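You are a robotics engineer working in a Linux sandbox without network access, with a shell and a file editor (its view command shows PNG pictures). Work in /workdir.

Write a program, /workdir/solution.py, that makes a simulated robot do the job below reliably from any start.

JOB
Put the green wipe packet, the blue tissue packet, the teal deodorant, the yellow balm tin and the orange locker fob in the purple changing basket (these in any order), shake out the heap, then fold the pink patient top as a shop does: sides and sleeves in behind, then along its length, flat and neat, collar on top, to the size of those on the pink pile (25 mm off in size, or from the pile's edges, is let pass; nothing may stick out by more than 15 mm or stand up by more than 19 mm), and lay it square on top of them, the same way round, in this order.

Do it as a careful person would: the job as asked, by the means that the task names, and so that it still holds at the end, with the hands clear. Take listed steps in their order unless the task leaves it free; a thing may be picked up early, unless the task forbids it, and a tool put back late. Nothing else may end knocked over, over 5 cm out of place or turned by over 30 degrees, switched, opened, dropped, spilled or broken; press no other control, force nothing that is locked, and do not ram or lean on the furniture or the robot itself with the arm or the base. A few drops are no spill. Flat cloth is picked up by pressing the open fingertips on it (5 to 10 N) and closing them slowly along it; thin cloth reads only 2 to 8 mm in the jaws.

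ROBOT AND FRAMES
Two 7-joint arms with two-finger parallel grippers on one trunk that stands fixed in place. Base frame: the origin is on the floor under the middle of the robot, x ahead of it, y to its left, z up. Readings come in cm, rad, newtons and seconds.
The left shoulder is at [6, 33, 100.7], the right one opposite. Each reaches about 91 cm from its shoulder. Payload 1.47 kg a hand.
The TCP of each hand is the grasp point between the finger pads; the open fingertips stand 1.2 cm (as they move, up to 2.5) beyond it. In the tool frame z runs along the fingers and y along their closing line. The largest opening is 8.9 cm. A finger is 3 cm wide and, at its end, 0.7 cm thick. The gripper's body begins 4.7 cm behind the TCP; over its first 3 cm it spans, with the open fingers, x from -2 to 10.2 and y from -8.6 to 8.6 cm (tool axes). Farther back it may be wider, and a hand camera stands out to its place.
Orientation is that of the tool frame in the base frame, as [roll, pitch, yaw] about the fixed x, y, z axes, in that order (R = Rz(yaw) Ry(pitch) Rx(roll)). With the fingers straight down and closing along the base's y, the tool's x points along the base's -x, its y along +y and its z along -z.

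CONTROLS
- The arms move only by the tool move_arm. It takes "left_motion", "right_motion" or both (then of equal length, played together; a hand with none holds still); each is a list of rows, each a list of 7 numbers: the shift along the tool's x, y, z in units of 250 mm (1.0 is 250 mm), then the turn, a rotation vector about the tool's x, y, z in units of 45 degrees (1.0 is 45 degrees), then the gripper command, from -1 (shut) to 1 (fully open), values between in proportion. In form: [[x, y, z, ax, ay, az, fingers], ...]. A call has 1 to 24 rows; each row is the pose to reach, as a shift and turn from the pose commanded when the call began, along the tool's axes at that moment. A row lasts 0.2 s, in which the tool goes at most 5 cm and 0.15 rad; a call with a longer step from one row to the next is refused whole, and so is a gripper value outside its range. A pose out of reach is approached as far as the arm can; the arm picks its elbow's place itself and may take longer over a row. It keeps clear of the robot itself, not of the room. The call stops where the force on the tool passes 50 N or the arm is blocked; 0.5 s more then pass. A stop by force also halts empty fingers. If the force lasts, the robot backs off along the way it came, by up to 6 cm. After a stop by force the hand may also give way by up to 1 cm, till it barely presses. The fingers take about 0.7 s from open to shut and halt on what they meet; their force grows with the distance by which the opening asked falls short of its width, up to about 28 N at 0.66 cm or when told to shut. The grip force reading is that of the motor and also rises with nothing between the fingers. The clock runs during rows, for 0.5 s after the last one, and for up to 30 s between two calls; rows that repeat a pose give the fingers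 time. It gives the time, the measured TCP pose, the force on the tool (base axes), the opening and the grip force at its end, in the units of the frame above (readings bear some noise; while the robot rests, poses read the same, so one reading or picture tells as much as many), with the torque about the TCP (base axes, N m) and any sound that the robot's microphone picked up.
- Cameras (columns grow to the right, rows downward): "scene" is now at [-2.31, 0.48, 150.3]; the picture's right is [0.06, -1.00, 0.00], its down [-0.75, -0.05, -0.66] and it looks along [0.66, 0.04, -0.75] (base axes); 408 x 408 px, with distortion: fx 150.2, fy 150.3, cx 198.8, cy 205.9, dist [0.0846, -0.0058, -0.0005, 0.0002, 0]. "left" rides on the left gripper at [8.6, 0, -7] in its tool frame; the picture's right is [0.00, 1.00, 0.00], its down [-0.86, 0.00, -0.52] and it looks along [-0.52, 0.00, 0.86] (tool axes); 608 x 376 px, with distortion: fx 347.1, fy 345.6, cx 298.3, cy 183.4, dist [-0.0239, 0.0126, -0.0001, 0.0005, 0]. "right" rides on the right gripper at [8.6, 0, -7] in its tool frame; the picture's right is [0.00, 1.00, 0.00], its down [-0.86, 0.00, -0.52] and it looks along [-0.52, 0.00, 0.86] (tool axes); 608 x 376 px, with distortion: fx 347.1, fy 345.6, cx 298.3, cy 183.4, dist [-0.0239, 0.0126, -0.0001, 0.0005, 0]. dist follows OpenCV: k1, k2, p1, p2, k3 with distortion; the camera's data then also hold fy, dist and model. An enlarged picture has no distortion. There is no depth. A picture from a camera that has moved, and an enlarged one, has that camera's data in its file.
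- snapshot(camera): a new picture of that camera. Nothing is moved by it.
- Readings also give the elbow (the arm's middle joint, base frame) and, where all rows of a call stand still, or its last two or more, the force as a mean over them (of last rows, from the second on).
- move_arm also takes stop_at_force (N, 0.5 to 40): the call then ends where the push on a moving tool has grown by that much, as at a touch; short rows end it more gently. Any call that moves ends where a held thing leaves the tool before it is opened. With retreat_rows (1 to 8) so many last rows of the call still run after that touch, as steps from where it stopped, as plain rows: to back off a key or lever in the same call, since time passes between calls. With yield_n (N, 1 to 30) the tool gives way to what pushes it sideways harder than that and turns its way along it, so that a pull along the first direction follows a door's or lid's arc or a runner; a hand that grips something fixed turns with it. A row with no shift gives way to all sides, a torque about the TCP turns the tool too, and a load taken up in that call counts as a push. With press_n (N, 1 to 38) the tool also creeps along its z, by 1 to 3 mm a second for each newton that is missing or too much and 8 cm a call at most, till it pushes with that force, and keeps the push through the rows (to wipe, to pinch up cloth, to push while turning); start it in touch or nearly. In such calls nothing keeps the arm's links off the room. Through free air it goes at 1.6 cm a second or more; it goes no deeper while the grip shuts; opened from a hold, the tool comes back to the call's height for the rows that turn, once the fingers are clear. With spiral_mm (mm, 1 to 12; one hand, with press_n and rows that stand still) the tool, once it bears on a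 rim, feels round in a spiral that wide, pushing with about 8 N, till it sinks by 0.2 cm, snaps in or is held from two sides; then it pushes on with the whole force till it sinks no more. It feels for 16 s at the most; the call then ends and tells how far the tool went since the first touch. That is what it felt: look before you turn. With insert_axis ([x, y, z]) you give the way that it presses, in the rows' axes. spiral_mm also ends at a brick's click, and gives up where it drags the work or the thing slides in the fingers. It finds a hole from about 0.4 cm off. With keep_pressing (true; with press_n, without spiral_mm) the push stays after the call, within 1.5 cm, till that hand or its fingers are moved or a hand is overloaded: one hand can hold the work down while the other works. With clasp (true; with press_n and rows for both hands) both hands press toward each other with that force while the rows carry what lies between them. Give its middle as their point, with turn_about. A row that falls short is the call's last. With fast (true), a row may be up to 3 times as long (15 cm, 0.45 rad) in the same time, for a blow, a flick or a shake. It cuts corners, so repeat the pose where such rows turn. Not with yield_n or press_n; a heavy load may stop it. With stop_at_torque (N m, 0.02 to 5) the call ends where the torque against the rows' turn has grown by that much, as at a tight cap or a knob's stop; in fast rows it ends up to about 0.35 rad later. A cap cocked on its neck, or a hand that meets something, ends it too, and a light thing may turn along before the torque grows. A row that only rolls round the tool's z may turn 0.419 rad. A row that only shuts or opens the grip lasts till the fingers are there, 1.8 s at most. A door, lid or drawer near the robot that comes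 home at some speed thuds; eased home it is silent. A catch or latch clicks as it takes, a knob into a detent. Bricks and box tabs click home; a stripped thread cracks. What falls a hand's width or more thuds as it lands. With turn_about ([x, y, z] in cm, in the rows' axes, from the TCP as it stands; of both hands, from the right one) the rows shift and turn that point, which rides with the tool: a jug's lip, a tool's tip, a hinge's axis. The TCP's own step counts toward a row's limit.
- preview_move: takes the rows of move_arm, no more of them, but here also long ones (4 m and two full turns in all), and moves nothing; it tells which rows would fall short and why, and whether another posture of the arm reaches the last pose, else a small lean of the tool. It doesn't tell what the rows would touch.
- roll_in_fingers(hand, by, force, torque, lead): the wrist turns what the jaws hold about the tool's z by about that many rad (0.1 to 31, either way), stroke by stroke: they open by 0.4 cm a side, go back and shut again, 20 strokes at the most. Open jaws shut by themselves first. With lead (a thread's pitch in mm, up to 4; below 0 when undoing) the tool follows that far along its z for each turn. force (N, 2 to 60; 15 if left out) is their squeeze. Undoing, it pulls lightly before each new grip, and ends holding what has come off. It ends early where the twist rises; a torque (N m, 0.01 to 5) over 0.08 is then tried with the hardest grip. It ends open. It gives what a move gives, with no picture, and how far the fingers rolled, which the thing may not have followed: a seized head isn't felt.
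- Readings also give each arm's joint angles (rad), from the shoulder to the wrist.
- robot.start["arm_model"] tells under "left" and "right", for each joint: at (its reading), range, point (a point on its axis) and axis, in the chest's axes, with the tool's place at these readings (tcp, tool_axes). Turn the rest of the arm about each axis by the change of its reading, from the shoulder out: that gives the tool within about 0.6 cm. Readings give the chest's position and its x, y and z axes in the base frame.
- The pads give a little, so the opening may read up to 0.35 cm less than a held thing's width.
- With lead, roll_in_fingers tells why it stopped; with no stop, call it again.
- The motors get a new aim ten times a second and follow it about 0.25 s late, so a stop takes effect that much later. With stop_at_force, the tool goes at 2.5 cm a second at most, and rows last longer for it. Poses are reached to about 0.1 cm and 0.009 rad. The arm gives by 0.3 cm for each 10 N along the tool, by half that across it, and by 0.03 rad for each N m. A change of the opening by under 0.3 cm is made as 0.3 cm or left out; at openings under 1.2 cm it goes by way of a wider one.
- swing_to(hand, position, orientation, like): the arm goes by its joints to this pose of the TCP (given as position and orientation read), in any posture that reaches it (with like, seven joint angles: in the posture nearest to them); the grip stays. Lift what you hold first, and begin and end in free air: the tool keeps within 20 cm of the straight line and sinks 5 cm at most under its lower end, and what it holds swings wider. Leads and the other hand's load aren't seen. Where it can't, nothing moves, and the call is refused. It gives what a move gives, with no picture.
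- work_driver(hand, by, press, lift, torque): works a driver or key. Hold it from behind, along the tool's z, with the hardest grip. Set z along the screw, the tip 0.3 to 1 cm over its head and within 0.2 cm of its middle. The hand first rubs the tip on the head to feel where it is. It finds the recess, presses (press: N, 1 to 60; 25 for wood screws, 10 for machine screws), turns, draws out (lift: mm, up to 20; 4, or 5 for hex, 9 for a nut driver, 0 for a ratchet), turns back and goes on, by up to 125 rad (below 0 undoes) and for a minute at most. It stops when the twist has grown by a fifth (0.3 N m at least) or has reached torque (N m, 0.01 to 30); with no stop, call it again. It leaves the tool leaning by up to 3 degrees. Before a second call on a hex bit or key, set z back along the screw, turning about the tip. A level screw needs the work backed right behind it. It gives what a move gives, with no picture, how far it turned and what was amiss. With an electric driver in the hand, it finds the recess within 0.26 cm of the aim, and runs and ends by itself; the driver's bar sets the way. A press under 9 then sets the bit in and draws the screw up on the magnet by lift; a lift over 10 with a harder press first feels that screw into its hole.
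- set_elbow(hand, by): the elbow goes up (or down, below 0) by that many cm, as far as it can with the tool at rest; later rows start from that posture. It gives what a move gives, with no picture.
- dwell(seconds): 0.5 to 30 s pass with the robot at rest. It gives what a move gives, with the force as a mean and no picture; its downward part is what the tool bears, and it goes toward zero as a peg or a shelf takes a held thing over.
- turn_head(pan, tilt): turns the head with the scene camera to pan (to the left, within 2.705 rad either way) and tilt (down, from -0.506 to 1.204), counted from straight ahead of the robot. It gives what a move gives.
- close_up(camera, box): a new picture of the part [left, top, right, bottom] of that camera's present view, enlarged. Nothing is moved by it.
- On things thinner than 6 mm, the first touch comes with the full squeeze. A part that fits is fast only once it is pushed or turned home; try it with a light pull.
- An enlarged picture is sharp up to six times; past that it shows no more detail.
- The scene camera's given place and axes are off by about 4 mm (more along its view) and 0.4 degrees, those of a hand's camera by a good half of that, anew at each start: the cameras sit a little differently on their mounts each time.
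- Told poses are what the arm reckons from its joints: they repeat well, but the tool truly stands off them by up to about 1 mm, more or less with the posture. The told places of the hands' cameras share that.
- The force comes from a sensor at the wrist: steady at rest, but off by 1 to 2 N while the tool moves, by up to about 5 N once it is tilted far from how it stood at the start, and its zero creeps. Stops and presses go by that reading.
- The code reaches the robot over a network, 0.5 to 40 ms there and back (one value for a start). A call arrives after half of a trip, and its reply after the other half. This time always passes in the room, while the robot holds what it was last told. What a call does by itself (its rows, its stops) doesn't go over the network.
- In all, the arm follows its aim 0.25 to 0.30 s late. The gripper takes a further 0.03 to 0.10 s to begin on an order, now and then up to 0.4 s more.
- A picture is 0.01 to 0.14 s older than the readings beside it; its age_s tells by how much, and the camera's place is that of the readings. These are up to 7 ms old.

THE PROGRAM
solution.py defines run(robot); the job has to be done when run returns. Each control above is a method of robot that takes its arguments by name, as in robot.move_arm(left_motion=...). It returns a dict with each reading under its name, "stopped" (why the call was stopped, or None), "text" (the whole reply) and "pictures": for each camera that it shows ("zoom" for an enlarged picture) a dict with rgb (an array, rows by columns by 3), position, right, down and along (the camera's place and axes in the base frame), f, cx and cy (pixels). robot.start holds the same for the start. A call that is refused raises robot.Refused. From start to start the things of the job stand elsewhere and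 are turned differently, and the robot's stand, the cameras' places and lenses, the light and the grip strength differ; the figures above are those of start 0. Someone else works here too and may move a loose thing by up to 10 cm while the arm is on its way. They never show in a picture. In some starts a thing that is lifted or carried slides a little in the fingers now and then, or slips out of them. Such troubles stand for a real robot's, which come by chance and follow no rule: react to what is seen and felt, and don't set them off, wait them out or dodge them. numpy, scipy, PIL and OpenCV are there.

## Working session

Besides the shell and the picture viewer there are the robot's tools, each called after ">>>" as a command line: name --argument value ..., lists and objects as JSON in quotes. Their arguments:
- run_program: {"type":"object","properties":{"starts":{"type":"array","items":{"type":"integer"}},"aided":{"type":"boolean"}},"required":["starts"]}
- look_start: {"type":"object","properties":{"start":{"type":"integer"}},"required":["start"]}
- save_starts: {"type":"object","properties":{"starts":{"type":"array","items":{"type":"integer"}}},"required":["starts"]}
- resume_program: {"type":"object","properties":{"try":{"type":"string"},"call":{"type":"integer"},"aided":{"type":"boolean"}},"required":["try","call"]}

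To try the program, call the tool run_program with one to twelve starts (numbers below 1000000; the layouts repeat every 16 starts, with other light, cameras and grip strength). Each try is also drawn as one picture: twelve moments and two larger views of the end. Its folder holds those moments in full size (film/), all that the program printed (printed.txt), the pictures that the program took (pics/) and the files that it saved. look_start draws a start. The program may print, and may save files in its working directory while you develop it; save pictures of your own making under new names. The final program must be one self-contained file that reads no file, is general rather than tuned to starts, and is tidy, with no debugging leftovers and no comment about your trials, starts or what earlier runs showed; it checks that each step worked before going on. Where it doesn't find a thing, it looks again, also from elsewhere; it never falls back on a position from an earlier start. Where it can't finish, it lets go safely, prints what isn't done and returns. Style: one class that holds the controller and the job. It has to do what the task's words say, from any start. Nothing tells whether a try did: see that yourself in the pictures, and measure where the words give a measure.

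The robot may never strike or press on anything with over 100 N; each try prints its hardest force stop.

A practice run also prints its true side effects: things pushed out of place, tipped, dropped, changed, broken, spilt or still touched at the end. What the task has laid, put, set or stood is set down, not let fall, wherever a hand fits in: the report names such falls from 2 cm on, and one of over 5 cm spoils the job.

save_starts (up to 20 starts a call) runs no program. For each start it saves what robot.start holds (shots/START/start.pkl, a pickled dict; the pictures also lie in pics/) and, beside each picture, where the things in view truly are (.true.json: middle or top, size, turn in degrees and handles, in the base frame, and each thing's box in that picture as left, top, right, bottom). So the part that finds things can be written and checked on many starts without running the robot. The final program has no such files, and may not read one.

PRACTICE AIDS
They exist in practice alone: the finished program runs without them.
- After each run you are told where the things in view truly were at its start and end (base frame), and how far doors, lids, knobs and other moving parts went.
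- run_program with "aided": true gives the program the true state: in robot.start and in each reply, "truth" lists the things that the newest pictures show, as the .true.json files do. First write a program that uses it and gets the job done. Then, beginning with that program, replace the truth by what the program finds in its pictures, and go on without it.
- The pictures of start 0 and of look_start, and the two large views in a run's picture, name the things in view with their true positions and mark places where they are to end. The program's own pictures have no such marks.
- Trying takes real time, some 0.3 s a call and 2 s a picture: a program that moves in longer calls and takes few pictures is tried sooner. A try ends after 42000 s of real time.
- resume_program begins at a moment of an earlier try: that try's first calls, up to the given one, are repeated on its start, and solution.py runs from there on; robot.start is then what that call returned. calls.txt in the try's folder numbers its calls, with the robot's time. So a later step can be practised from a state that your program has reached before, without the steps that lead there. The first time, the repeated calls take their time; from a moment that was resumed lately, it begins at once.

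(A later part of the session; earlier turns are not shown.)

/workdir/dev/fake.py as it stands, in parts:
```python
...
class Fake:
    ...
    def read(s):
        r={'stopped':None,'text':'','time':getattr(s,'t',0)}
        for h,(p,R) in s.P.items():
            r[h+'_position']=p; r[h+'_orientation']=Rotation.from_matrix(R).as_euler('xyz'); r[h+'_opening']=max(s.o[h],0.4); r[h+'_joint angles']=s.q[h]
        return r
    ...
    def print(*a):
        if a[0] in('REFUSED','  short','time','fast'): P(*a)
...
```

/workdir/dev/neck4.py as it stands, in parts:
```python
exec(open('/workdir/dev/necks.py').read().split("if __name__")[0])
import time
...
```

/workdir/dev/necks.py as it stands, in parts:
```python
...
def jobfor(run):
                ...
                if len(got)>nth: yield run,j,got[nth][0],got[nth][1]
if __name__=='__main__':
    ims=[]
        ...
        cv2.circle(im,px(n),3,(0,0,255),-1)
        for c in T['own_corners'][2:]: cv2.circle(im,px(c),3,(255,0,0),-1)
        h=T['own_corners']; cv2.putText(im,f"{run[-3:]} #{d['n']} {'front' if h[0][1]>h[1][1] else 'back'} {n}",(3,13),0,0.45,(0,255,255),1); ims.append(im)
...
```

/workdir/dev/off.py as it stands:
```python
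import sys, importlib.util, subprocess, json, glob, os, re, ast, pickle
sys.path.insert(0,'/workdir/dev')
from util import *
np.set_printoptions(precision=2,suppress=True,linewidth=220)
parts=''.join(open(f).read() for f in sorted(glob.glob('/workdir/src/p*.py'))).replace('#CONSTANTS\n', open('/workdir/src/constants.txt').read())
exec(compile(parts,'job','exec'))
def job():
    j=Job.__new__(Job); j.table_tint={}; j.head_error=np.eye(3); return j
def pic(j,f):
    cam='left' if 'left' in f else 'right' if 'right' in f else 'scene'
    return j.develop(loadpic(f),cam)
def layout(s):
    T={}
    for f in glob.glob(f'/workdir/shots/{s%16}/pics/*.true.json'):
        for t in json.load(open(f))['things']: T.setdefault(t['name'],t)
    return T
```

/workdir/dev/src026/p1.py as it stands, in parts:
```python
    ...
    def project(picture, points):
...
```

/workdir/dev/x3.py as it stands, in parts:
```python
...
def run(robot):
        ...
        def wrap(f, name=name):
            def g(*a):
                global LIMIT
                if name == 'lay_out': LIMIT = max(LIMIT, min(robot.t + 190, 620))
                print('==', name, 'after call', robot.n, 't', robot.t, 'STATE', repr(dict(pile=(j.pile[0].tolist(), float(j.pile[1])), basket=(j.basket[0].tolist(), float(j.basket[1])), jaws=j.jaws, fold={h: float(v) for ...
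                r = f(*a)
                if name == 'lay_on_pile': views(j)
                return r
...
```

```bash
cd /workdir/dev; python3 holds.py 026 260 300 302 303 305 310 311; for s in 300 302 303 305 310 311; do echo == $s; grep -E '^(==|hold |notch|Mishap|outline)' ../runs/026_start$s/log.txt | cut -c1-60 | grep -v '^outline' | tr '\n' ';' | sed 's/ STATE[^;]*//g; s/after call//g' | cut -c1-1500; echo; done
```

```text
== 300
== hang  102 t 139.8;== hand_over  106 t 147.7;== hang  111 t 168.1;== hand_over  116 t 180.1;== hold_up  121 t 196.9;== take_other_sleeve  129 t 210.5;notch 69.65330155362084 6.0;hold - 69.7 0.38 65.0 37.5;== hang  129 t 210.5;== hand_over  134 t 222.4;== hold_up  139 t 240.0;== take_other_sleeve  149 t 253.7;notch 71.37637696805503 6.0;hold - 71.4 0.32 67.0 37.0;== hang  149 t 253.7;== hand_over  154 t 265.6;== hold_up  159 t 284.8;== take_other_sleeve  168 t 296.5;notch 69.19176350894192 9.5;hold - 69.2 0.32 63.5 41.0;== hang  168 t 296.5;== hand_over  173 t 309.2;== hold_up  178 t 324.0;== take_other_sleeve  186 t 336.7;notch 69.65330155362084 9.5;hold - 69.7 0.49 56.0 38.5;== hang  186 t 336.7;== hand_over  191 t 348.2;== hold_up  196 t 360.6;== take_other_sleeve  203 t 372.2;notch 66.85330417102871 8.5;hold - 66.9 0.52 56.0 37.5;== hang  203 t 372.2;== hand_over  208 t 383.8;== hold_up  213 t 400.0;== take_other_sleeve  220 t 410.2;notch 66.85330417102871 9.5;hold - 66.9 0.53 56.5 38.0;== hang  220 t 410.2;== hand_over  225 t 422.4;== hold_up  230 t 439.0;== take_other_sleeve  237 t 450.0;notch 66.85330417102871 9.5;hold - 66.9 0.48 55.0 38.0;== hang  237 t 450.0;

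== 302
== hang  121 t 197.8;== hand_over  125 t 206.7;== hang  130 t 219.8;== hand_over  135 t 232.0;== hold_up  140 t 248.3;== take_other_sleeve  149 t 261.9;notch 67.95799075767353 14.0;hold - 68.0 0.3 61.5 40.0;== hang  149 t 261.9;== hand_over  154 t 274.3;== hold_up  159 t 290.9;== take_other_sleeve  168 t 302.7;notch 68.33583189129718 11.5;hold - 68.3 0.33 63.0 40.0;== hang  168 t 302.7;== hand_over  173 t 316.0;== hold_up  178 t 328.0;== take_other_sleeve  186 t 341.1;notch 66.4204501772759 15.5;== hold_up  193 t 365.8;Mishap: the top is not in the fingers.;== hang  204 t 383.1;== hand_over  208 t 392.5;== hang  213 t 409.0;== hand_over  218 t 419.1;== hold_up  223 t 435.2;== take_other_sleeve  231 t 446.4;notch 65.15799599978016 11.0;hold - 65.2 0.73 64.0 34.5;== hang  231 t 446.4;

== 303
== hang  106 t 143.4;== hand_over  110 t 151.4;== hang  115 t 168.2;== hand_over  120 t 177.9;== hold_up  125 t 189.6;== take_other_sleeve  132 t 201.2;notch 66.86170207212521 6.5;hold - 66.9 0.64 64.0 33.0;== hang  132 t 201.2;== hand_over  137 t 212.8;== hold_up  142 t 234.5;== take_other_sleeve  151 t 247.2;notch 68.43093107317915 7.0;hold - 68.4 0.64 64.5 30.5;== hang  151 t 247.2;== hand_over  156 t 259.6;== hold_up  161 t 277.4;== take_other_sleeve  169 t 289.0;notch 66.40016414654393 7.0;hold - 66.4 0.63 64.0 30.5;== hang  169 t 289.0;== hand_over  174 t 299.9;== hold_up  179 t 318.1;== take_other_sleeve  187 t 331.4;notch 66.36170265308199 7.0;hold - 66.4 0.65 63.5 30.5;== hang  187 t 331.4;== hand_over  192 t 344.8;== hold_up  197 t 358.2;== take_other_sleeve  205 t 369.1;notch 66.20785667975709 8.0;hold - 66.2 0.69 63.5 30.5;== hang  205 t 369.1;== hand_over  210 t 381.2;== hold_up  215 t 398.6;== take_other_sleeve  224 t 411.9;notch 68.35400808103911 5.5;hold - 68.4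 0.69 66.5 30.0;== hang  224 t 411.9;== hand_over  229 t 424.6;Mishap: the top lies out of reach.;== hang  233 t 431.2;== hand_over  237 t 439.0;Mishap: the top lies out of reach.;== hang  240 t 444.3;== hand_over  244 t 452.2;

== 305
== hang  103 t 138.2;== hand_over  107 t 146.5;== hang  112 t 164.2;== hand_over  117 t 174.2;== hold_up  122 t 186.1;== take_other_sleeve  130 t 199.1;notch 64.3189803124337 7.0;hold - 64.3 0.63 67.0 32.0;== hang  130 t 199.1;== hand_over  135 t 210.6;== hold_up  140 t 228.9;== take_other_sleeve  149 t 242.1;notch 66.50359066200204 7.5;hold - 66.5 0.75 67.0 31.0;== hang  149 t 242.1;== hand_over  154 t 254.8;== hold_up  159 t 272.4;== take_other_sleeve  168 t 285.5;notch 67.68906385829851 7.0;hold - 67.7 0.62 68.0 32.5;== hang  168 t 285.5;== hand_over  173 t 296.8;== hold_up  178 t 309.9;== take_other_sleeve  186 t 322.1;notch 66.45918816199902 7.5;hold - 66.5 0.63 65.5 32.5;== hang  186 t 322.1;== hand_over  191 t 332.2;== hold_up  196 t 348.8;== take_other_sleeve  204 t 361.3;notch 66.15149633699065 7.5;hold - 66.2 0.63 65.5 33.0;== hang  204 t 361.3;== hand_over  209 t 373.8;Mishap: the top lies out of reach.;== hang  213 t 381.8;== hand_over  217 t 389.5;== hang  222 t 408.7;== hand_over  227 t 419.4;== hold_up  232 t 436.3;== take_other_sleeve  240 t 449.4;notch 66.15149633699065 6.5;hold - 66.2 0.58 61.0 32.5;== hang  240 t 449.4;

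== 310
== hang  102 t 126.8;== hand_over  106 t 134.7;== hang  111 t 152.5;== hand_over  116 t 164.4;== hold_up  121 t 180.3;== take_other_sleeve  129 t 191.2;notch 63.9348583800502 8.0;hold - 63.9 0.51 64.5 26.5;== hang  129 t 191.2;== hand_over  134 t 202.1;== hold_up  139 t 218.3;== take_other_sleeve  148 t 231.3;notch 64.56574638867579 5.5;hold - 64.6 0.34 63.0 28.5;== hang  148 t 231.3;== hand_over  153 t 242.1;== hold_up  158 t 259.2;== take_other_sleeve  167 t 271.8;notch 65.87107601462584 5.0;hold - 65.9 0.34 64.0 29.0;== hang  167 t 271.8;== hand_over  172 t 281.9;== hold_up  177 t 298.4;== take_other_sleeve  186 t 310.7;notch 66.27377557120543 5.0;hold - 66.3 0.34 63.5 29.5;== hang  186 t 310.7;== hand_over  191 t 323.0;== hold_up  196 t 335.9;== take_other_sleeve  205 t 347.9;notch 67.4253931128688 6.0;hold - 67.4 0.35 61.5 30.5;== hang  205 t 347.9;== hand_over  210 t 359.6;== hold_up  215 t 376.2;== take_other_sleeve  224 t 388.4;notch 67.31000857346028 5.5;hold - 67.3 0.35 62.0 30.0;== hang  224 t 388.4;== hand_over  229 t 397.6;== hold_up  234 t 415.7;== take_other_sleeve  242 t 427.7;notch 65.14354210753665 5.5;hold - 65.1 0.38 59.5 30.0;== hang  242 t 427.7;== hand_over  247 t 439.1;

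== 311
== hang  102 t 139.5;== hand_over  106 t 147.7;== hang  111 t 163.9;== hand_over  116 t 175.3;== hold_up  121 t 186.8;== take_other_sleeve  129 t 197.8;notch 65.45674037516886 6.0;hold - 65.5 0.63 64.5 29.5;== hang  129 t 197.8;== hand_over  134 t 209.6;== hold_up  139 t 227.4;== take_other_sleeve  148 t 240.6;notch 68.44904598459368 5.5;hold - 68.4 0.61 67.0 30.0;== hang  148 t 240.6;== hand_over  153 t 251.2;== hold_up  158 t 268.4;== take_other_sleeve  166 t 281.8;notch 66.30289361326773 6.0;hold - 66.3 0.6 65.5 31.0;== hang  166 t 281.8;== hand_over  171 t 294.0;== hold_up  176 t 309.9;== take_other_sleeve  184 t 320.9;notch 66.22597059098031 7.5;hold - 66.2 0.73 65.0 30.0;== hang  184 t 320.9;== hand_over  189 t 332.6;== hold_up  194 t 349.7;== take_other_sleeve  202 t 360.9;notch 65.99520152488226 7.5;hold - 66.0 0.76 65.0 30.5;== hang  202 t 360.9;== hand_over  207 t 373.3;== hold_up  212 t 396.0;== take_other_sleeve  220 t 408.8;notch 65.9182785031058 9.0;hold - 65.9 0.76 65.0 30.0;== hang  220 t 408.8;== hand_over  226 t 426.0;== hold_up  231 t 443.0;
```

View /tmp/m.png

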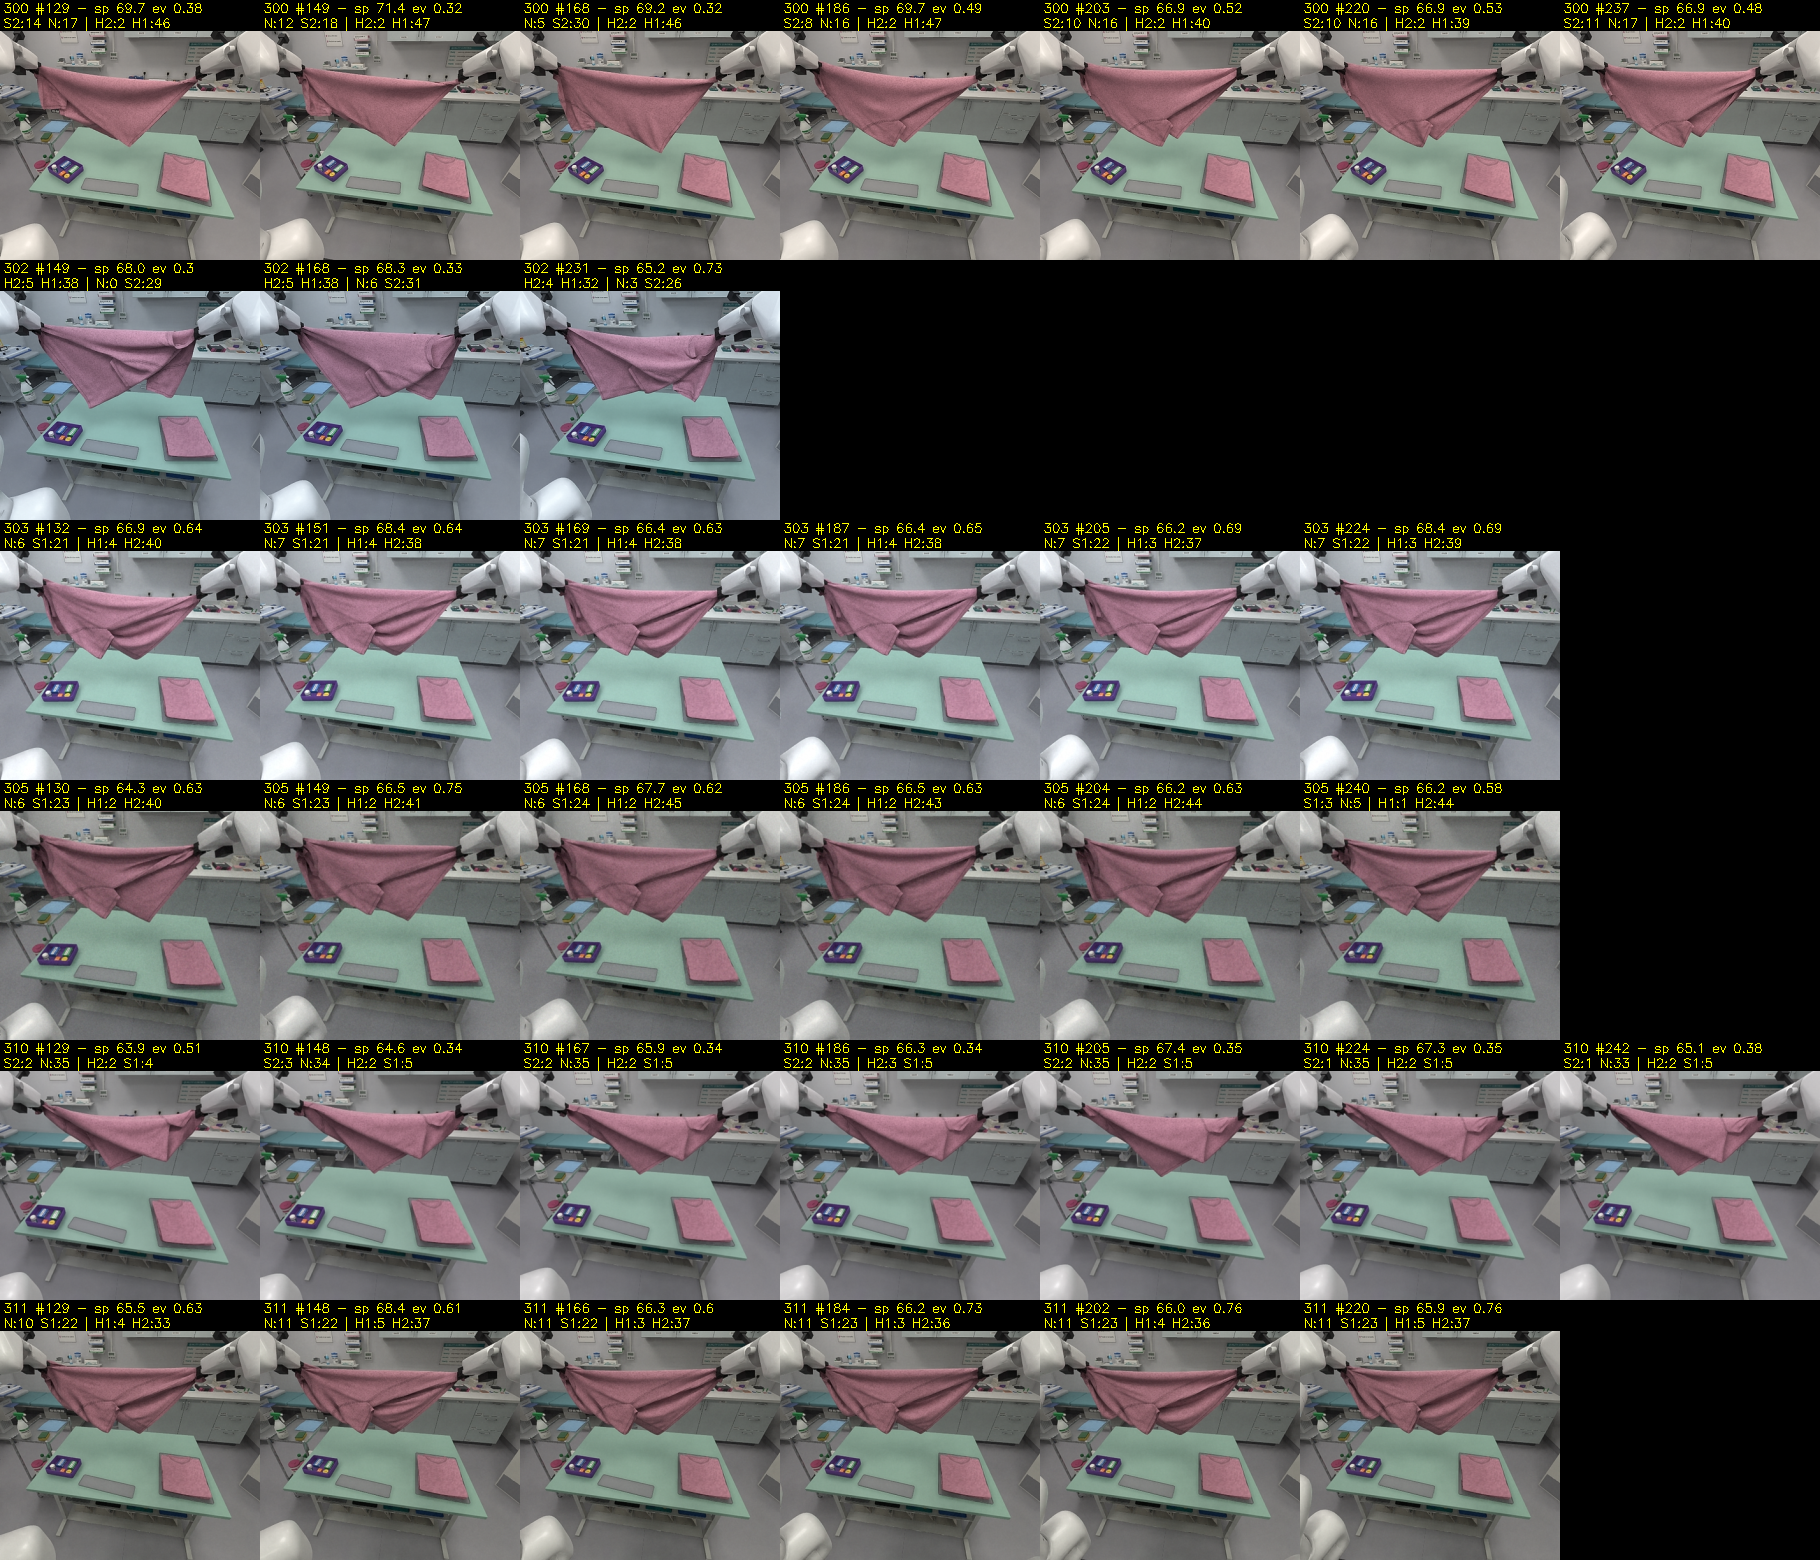

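```bash
cd /workdir/dev; python3 trailv.py 026 H; cp /tmp/m.png /tmp/m1.png; python3 holds.py 020 260 213 214 215 216 217 218 219 220 221 222 223 2>&1 | tail -3; ls ../runs | tail -30
```

```text
019_start206
020_start212
020_start213
020_start214
020_start215
020_start216
020_start217
020_start218
020_start219
020_start220
020_start221
020_start222
020_start223
021_start5
022_start5
023_start5
024_start213
025_start213
026_start300
026_start301
026_start302
026_start303
026_start304
026_start305
026_start306
026_start307
026_start308
026_start309
026_start310
026_start311
```

View /tmp/m1.png

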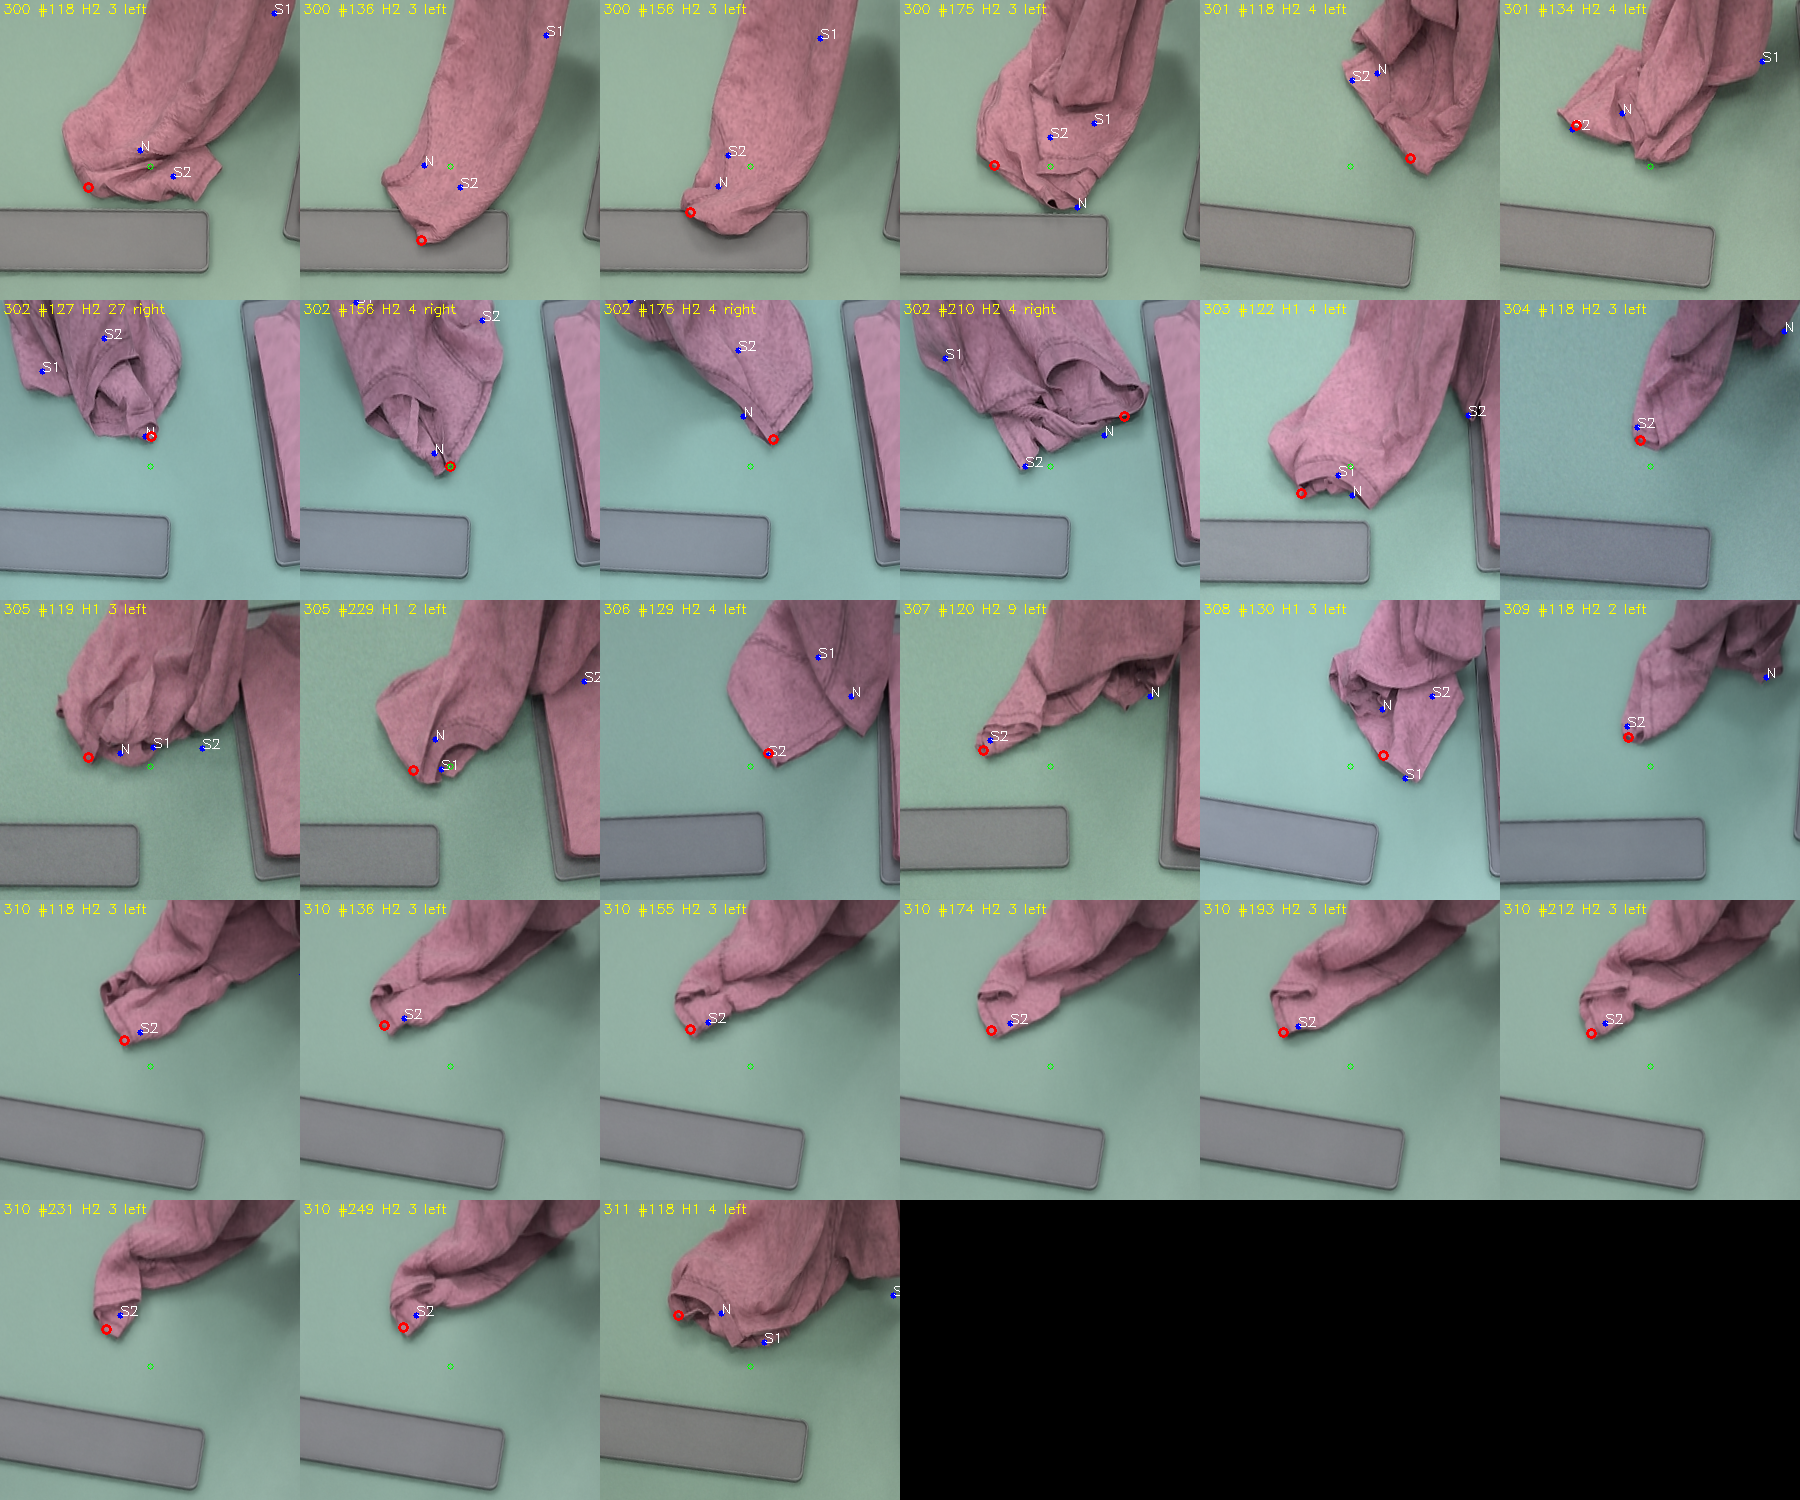

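View /tmp/m.png

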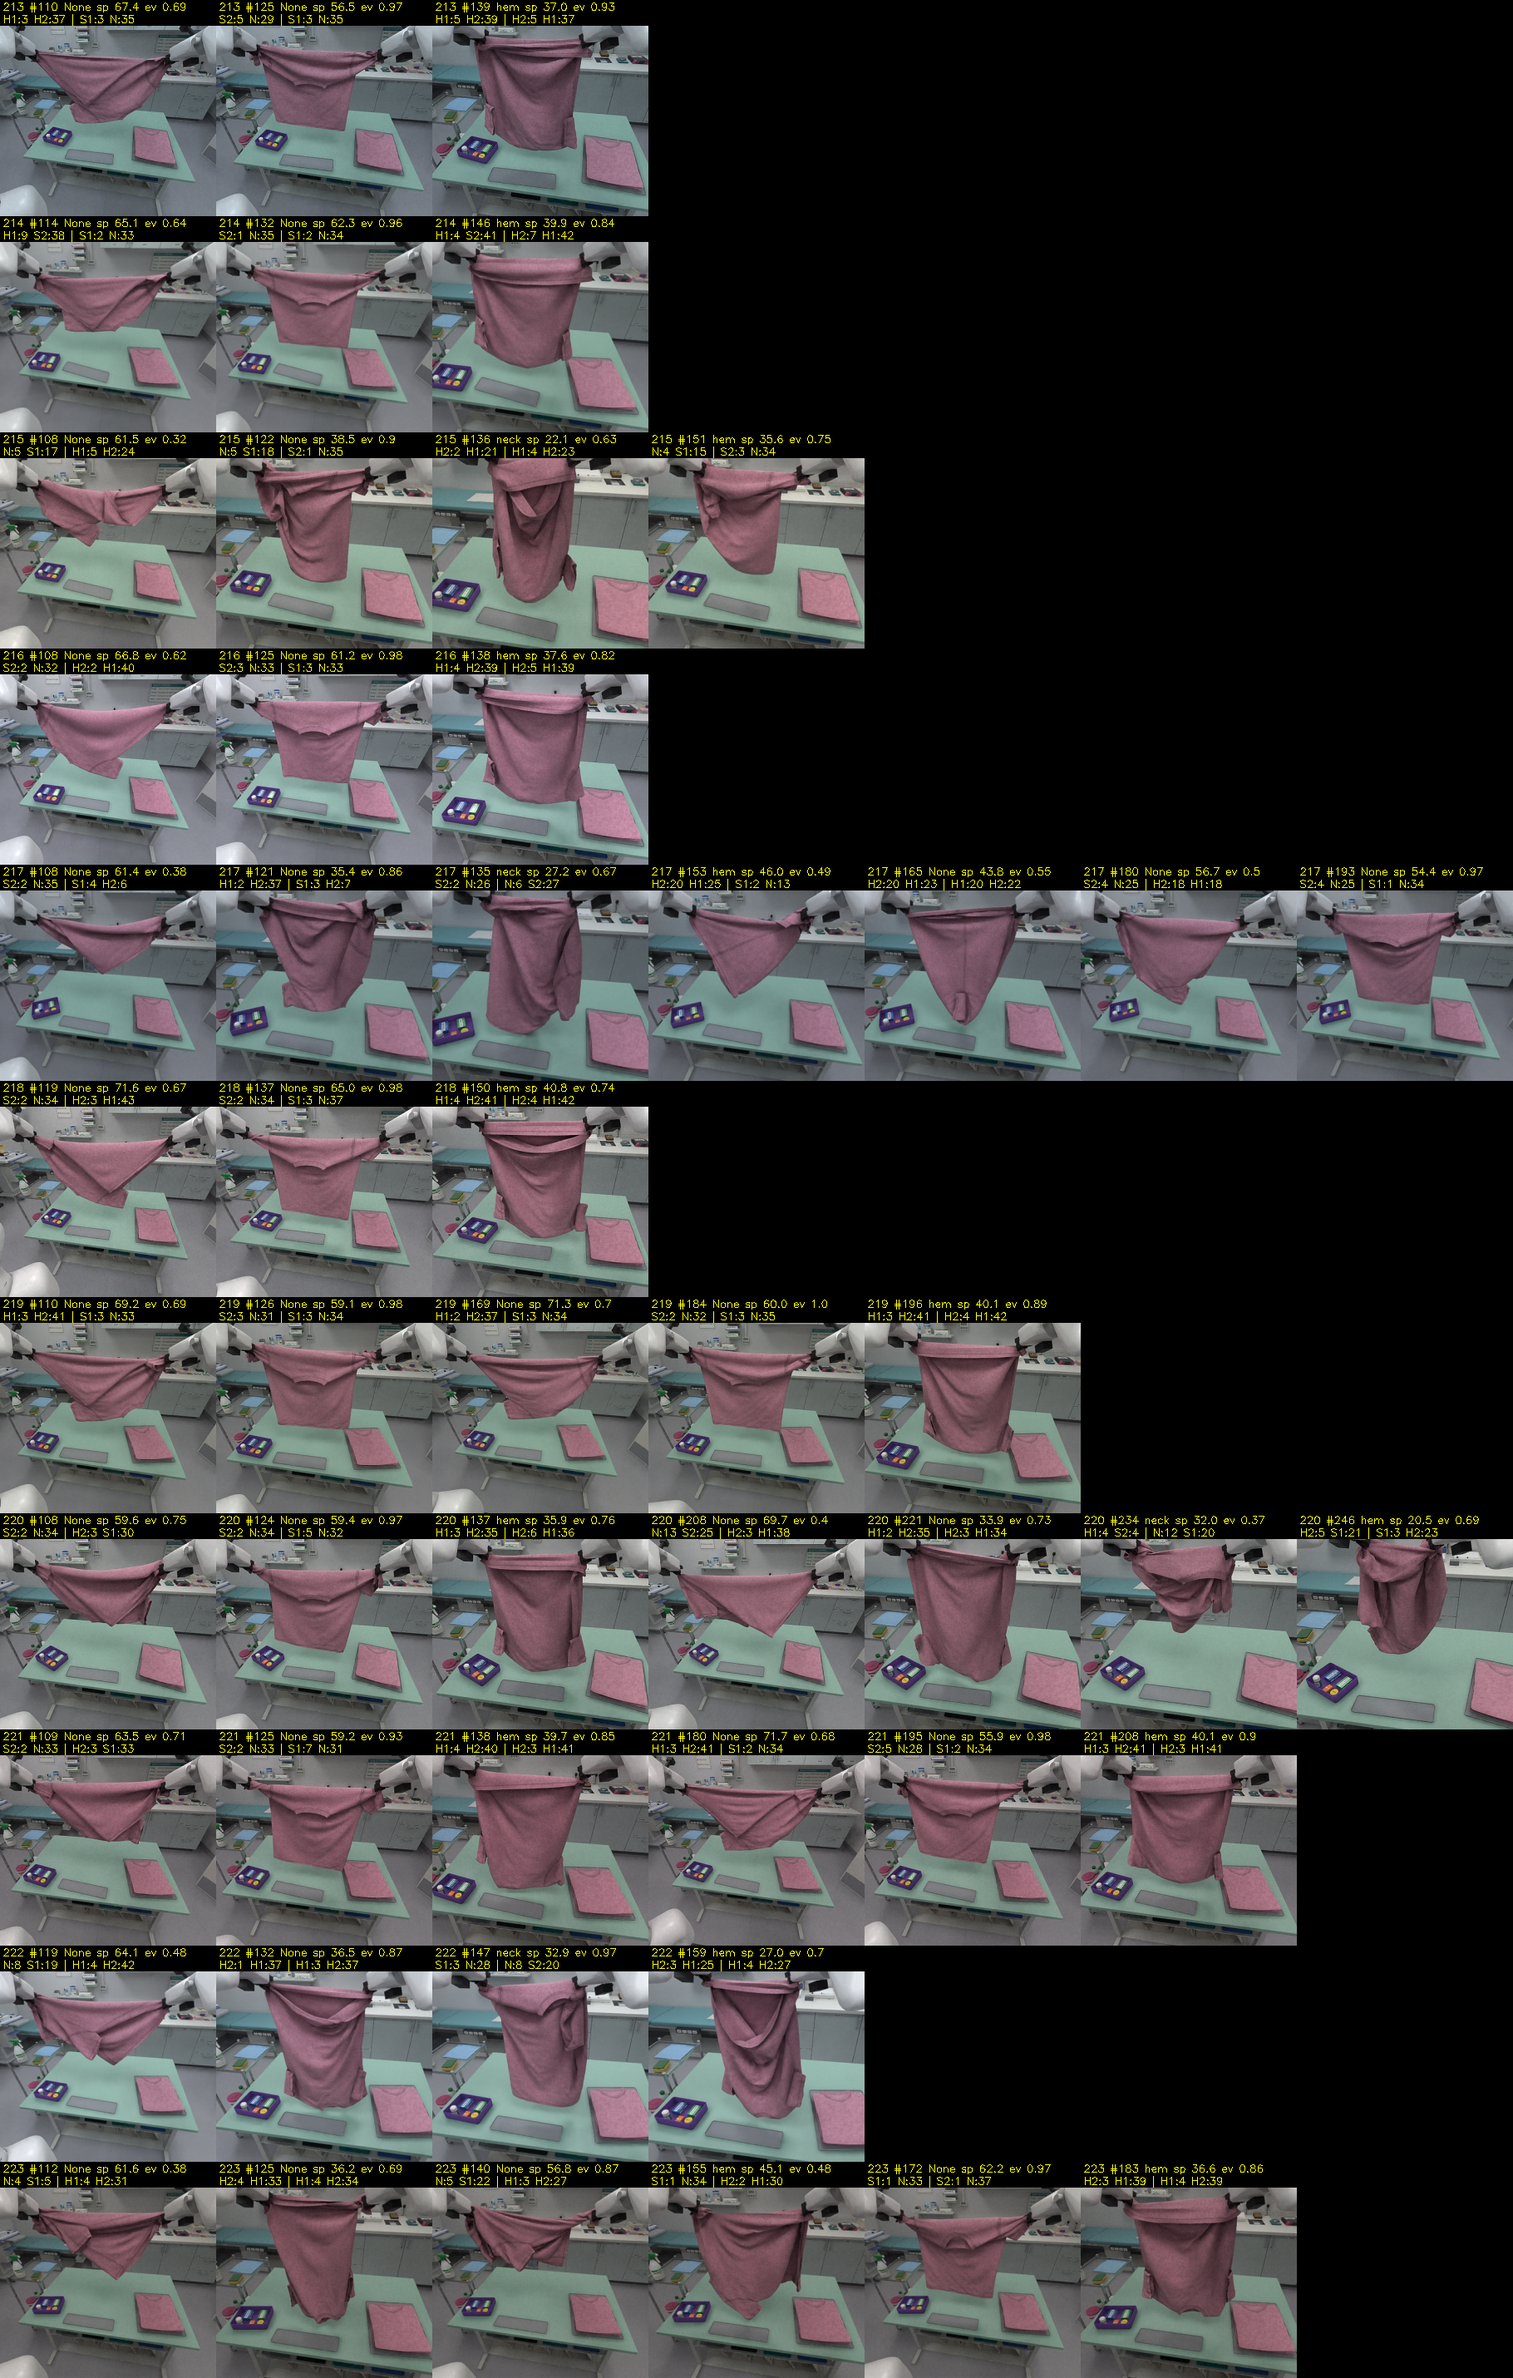

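```bash
cd /workdir/dev; sed -n '/def take_other_sleeve/,/def lay_out/p' src020/p3.py
```

```text
(no output)
```

```bash
cd /workdir/dev; cat > holdbig.py <<'EOF'
exec(open('/workdir/dev/necks.py').read().split("if __name__")[0])
ims=[]
for spec in sys.argv[1:]:
    b,s,n=spec.split(':'); run=f'/workdir/runs/{b}_start{s}'
    j,idx=jobfor(run); T=None; F=None; L=R=None
    for d in idx:
        T=d.get('truth',T); L=d.get('l',L); R=d.get('r',R)
        if 'file' in d: F=d
        if F and F['n']==int(n) and d['line'].startswith('outline '):
            P=dict(zip(('H1','H2','S1','S2','N'),T['own_corners']+[T['neck']]))
            im=cv2.imread(F['file']); p=pic(j,F['file']); k=1400/im.shape[0]; im=cv2.resize(im,None,fx=k,fy=k,interpolation=cv2.INTER_CUBIC)
            for name,q in P.items():
                c=tuple((j.project(p,np.array(q))*k).astype(int)); cv2.circle(im,c,6,(255,0,0),-1); cv2.putText(im,f'{name} x{q[0]:.0f} z{q[2]:.0f}',c,0,0.9,(255,255,0),2)
            im=cv2.resize(im[100:900,100:1300],(660,440),interpolation=cv2.INTER_AREA); cv2.putText(im,spec,(3,20),0,0.7,(0,255,255),2); ims.append(im); print(spec,d['line']); break
while len(ims)%3: ims.append(ims[0]*0)
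cv2.imwrite('/tmp/m.png',np.vstack([np.hstack(ims[i:i+3]) for i in range(0,len(ims),3)]))
EOF
python3 holdbig.py 026:300:129 026:300:168 026:300:186 026:302:149 026:302:231 026:303:132 026:305:130 026:311:129 026:310:129 020:222:119 020:223:112 020:220:208
```

```text
026:300:129 outline ('left', 'right') 69.7 [ 0  0  0  0  0  0  0  5 10 14 18 22 26 29 33 37 36 34 33 32 30 29 28 26 25 24 22 22 18 18 19  0  0  0  0  0  0]
026:300:168 outline ('left', 'right') 69.2 [ 0  0  0  0  0  0  0  4 10 16 22 28 34 41 40 38 36 34 33 32 30 30 28 27 26 28 29 30 30 30 26  0  0  0  0  0  0]
026:300:186 outline ('left', 'right') 69.7 [ 0  0  0  0  0  0  0  4  8 11 14 18 22 25 28 32 34 33 38 38 37 36 34 32 29 27 24 22 16 12  6  0  0  0  0  0  0]
026:302:149 outline ('left', 'right') 68.0 [ 0  0  0  0  0  0  0 14 24 29 28 27 26 20 22 24 26 28 30 32 34 36 38 40 34 30 24 19 14  8  0  0  0  0  0  0]
026:302:231 outline ('left', 'right') 65.2 [ 0  0  0  0  0  0  4 21 30 30 28 26 22 24 26 27 28 27 28 28 30 31 32 33 34 32 24 18  6  0  0  0  0  0  0]
026:303:132 outline ('left', 'right') 66.9 [ 0  0  0  0  0  0  0  6 11 15 19 22 26 29 32 31 29 28 26 26 30 33 32 30 27 25 20 20 21  2  0  0  0  0  0  0]
026:305:130 outline ('left', 'right') 64.3 [ 0  0  0  0  0  0  4  8 14 18 24 28 32 30 30 28 26 25 27 31 32 30 27 26 23 22 22 22 23  8  0  0  0  0  0]
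026:311:129 outline ('left', 'right') 65.5 [ 0  0  0  0  0  0  3  5 10 14 18 22 24 28 28 26 25 23 26 30 29 27 25 24 21 19 18 14  8  0  0  0  0  0  0]
026:310:129 outline ('left', 'right') 63.9 [ 0  0  0  0  0  0  6 11 16 20 20 20 18 20 21 23 25 26 24 20 18 15 13 12 10  8  5  0  0  0  0  0  0  0  0]
020:222:119 outline ('left', 'right') 64.1 [ 0  0  0  0  0  0  5 11 15 19 22 26 29 32 34 33 31 28 30 32 30 26 24 22 20 19 20 21 22  0  0  0  0  0  0]
020:223:112 outline ('left', 'right') 61.6 [ 0  0  0  0  0  0  0  4 10 17 22 26 29 32 31 29 27 24 22 20 16 18 15 11  9  8  8  8  6  0  0  0  0  0]
020:220:208 outline ('left', 'right') 69.7 [ 0  0  0  0  0  0  4 10 16 22 27 32 38 36 34 33 32 31 31 30 28 28 27 26 26 26 27 28 28 25 10  0  0  0  0  0  0]
```

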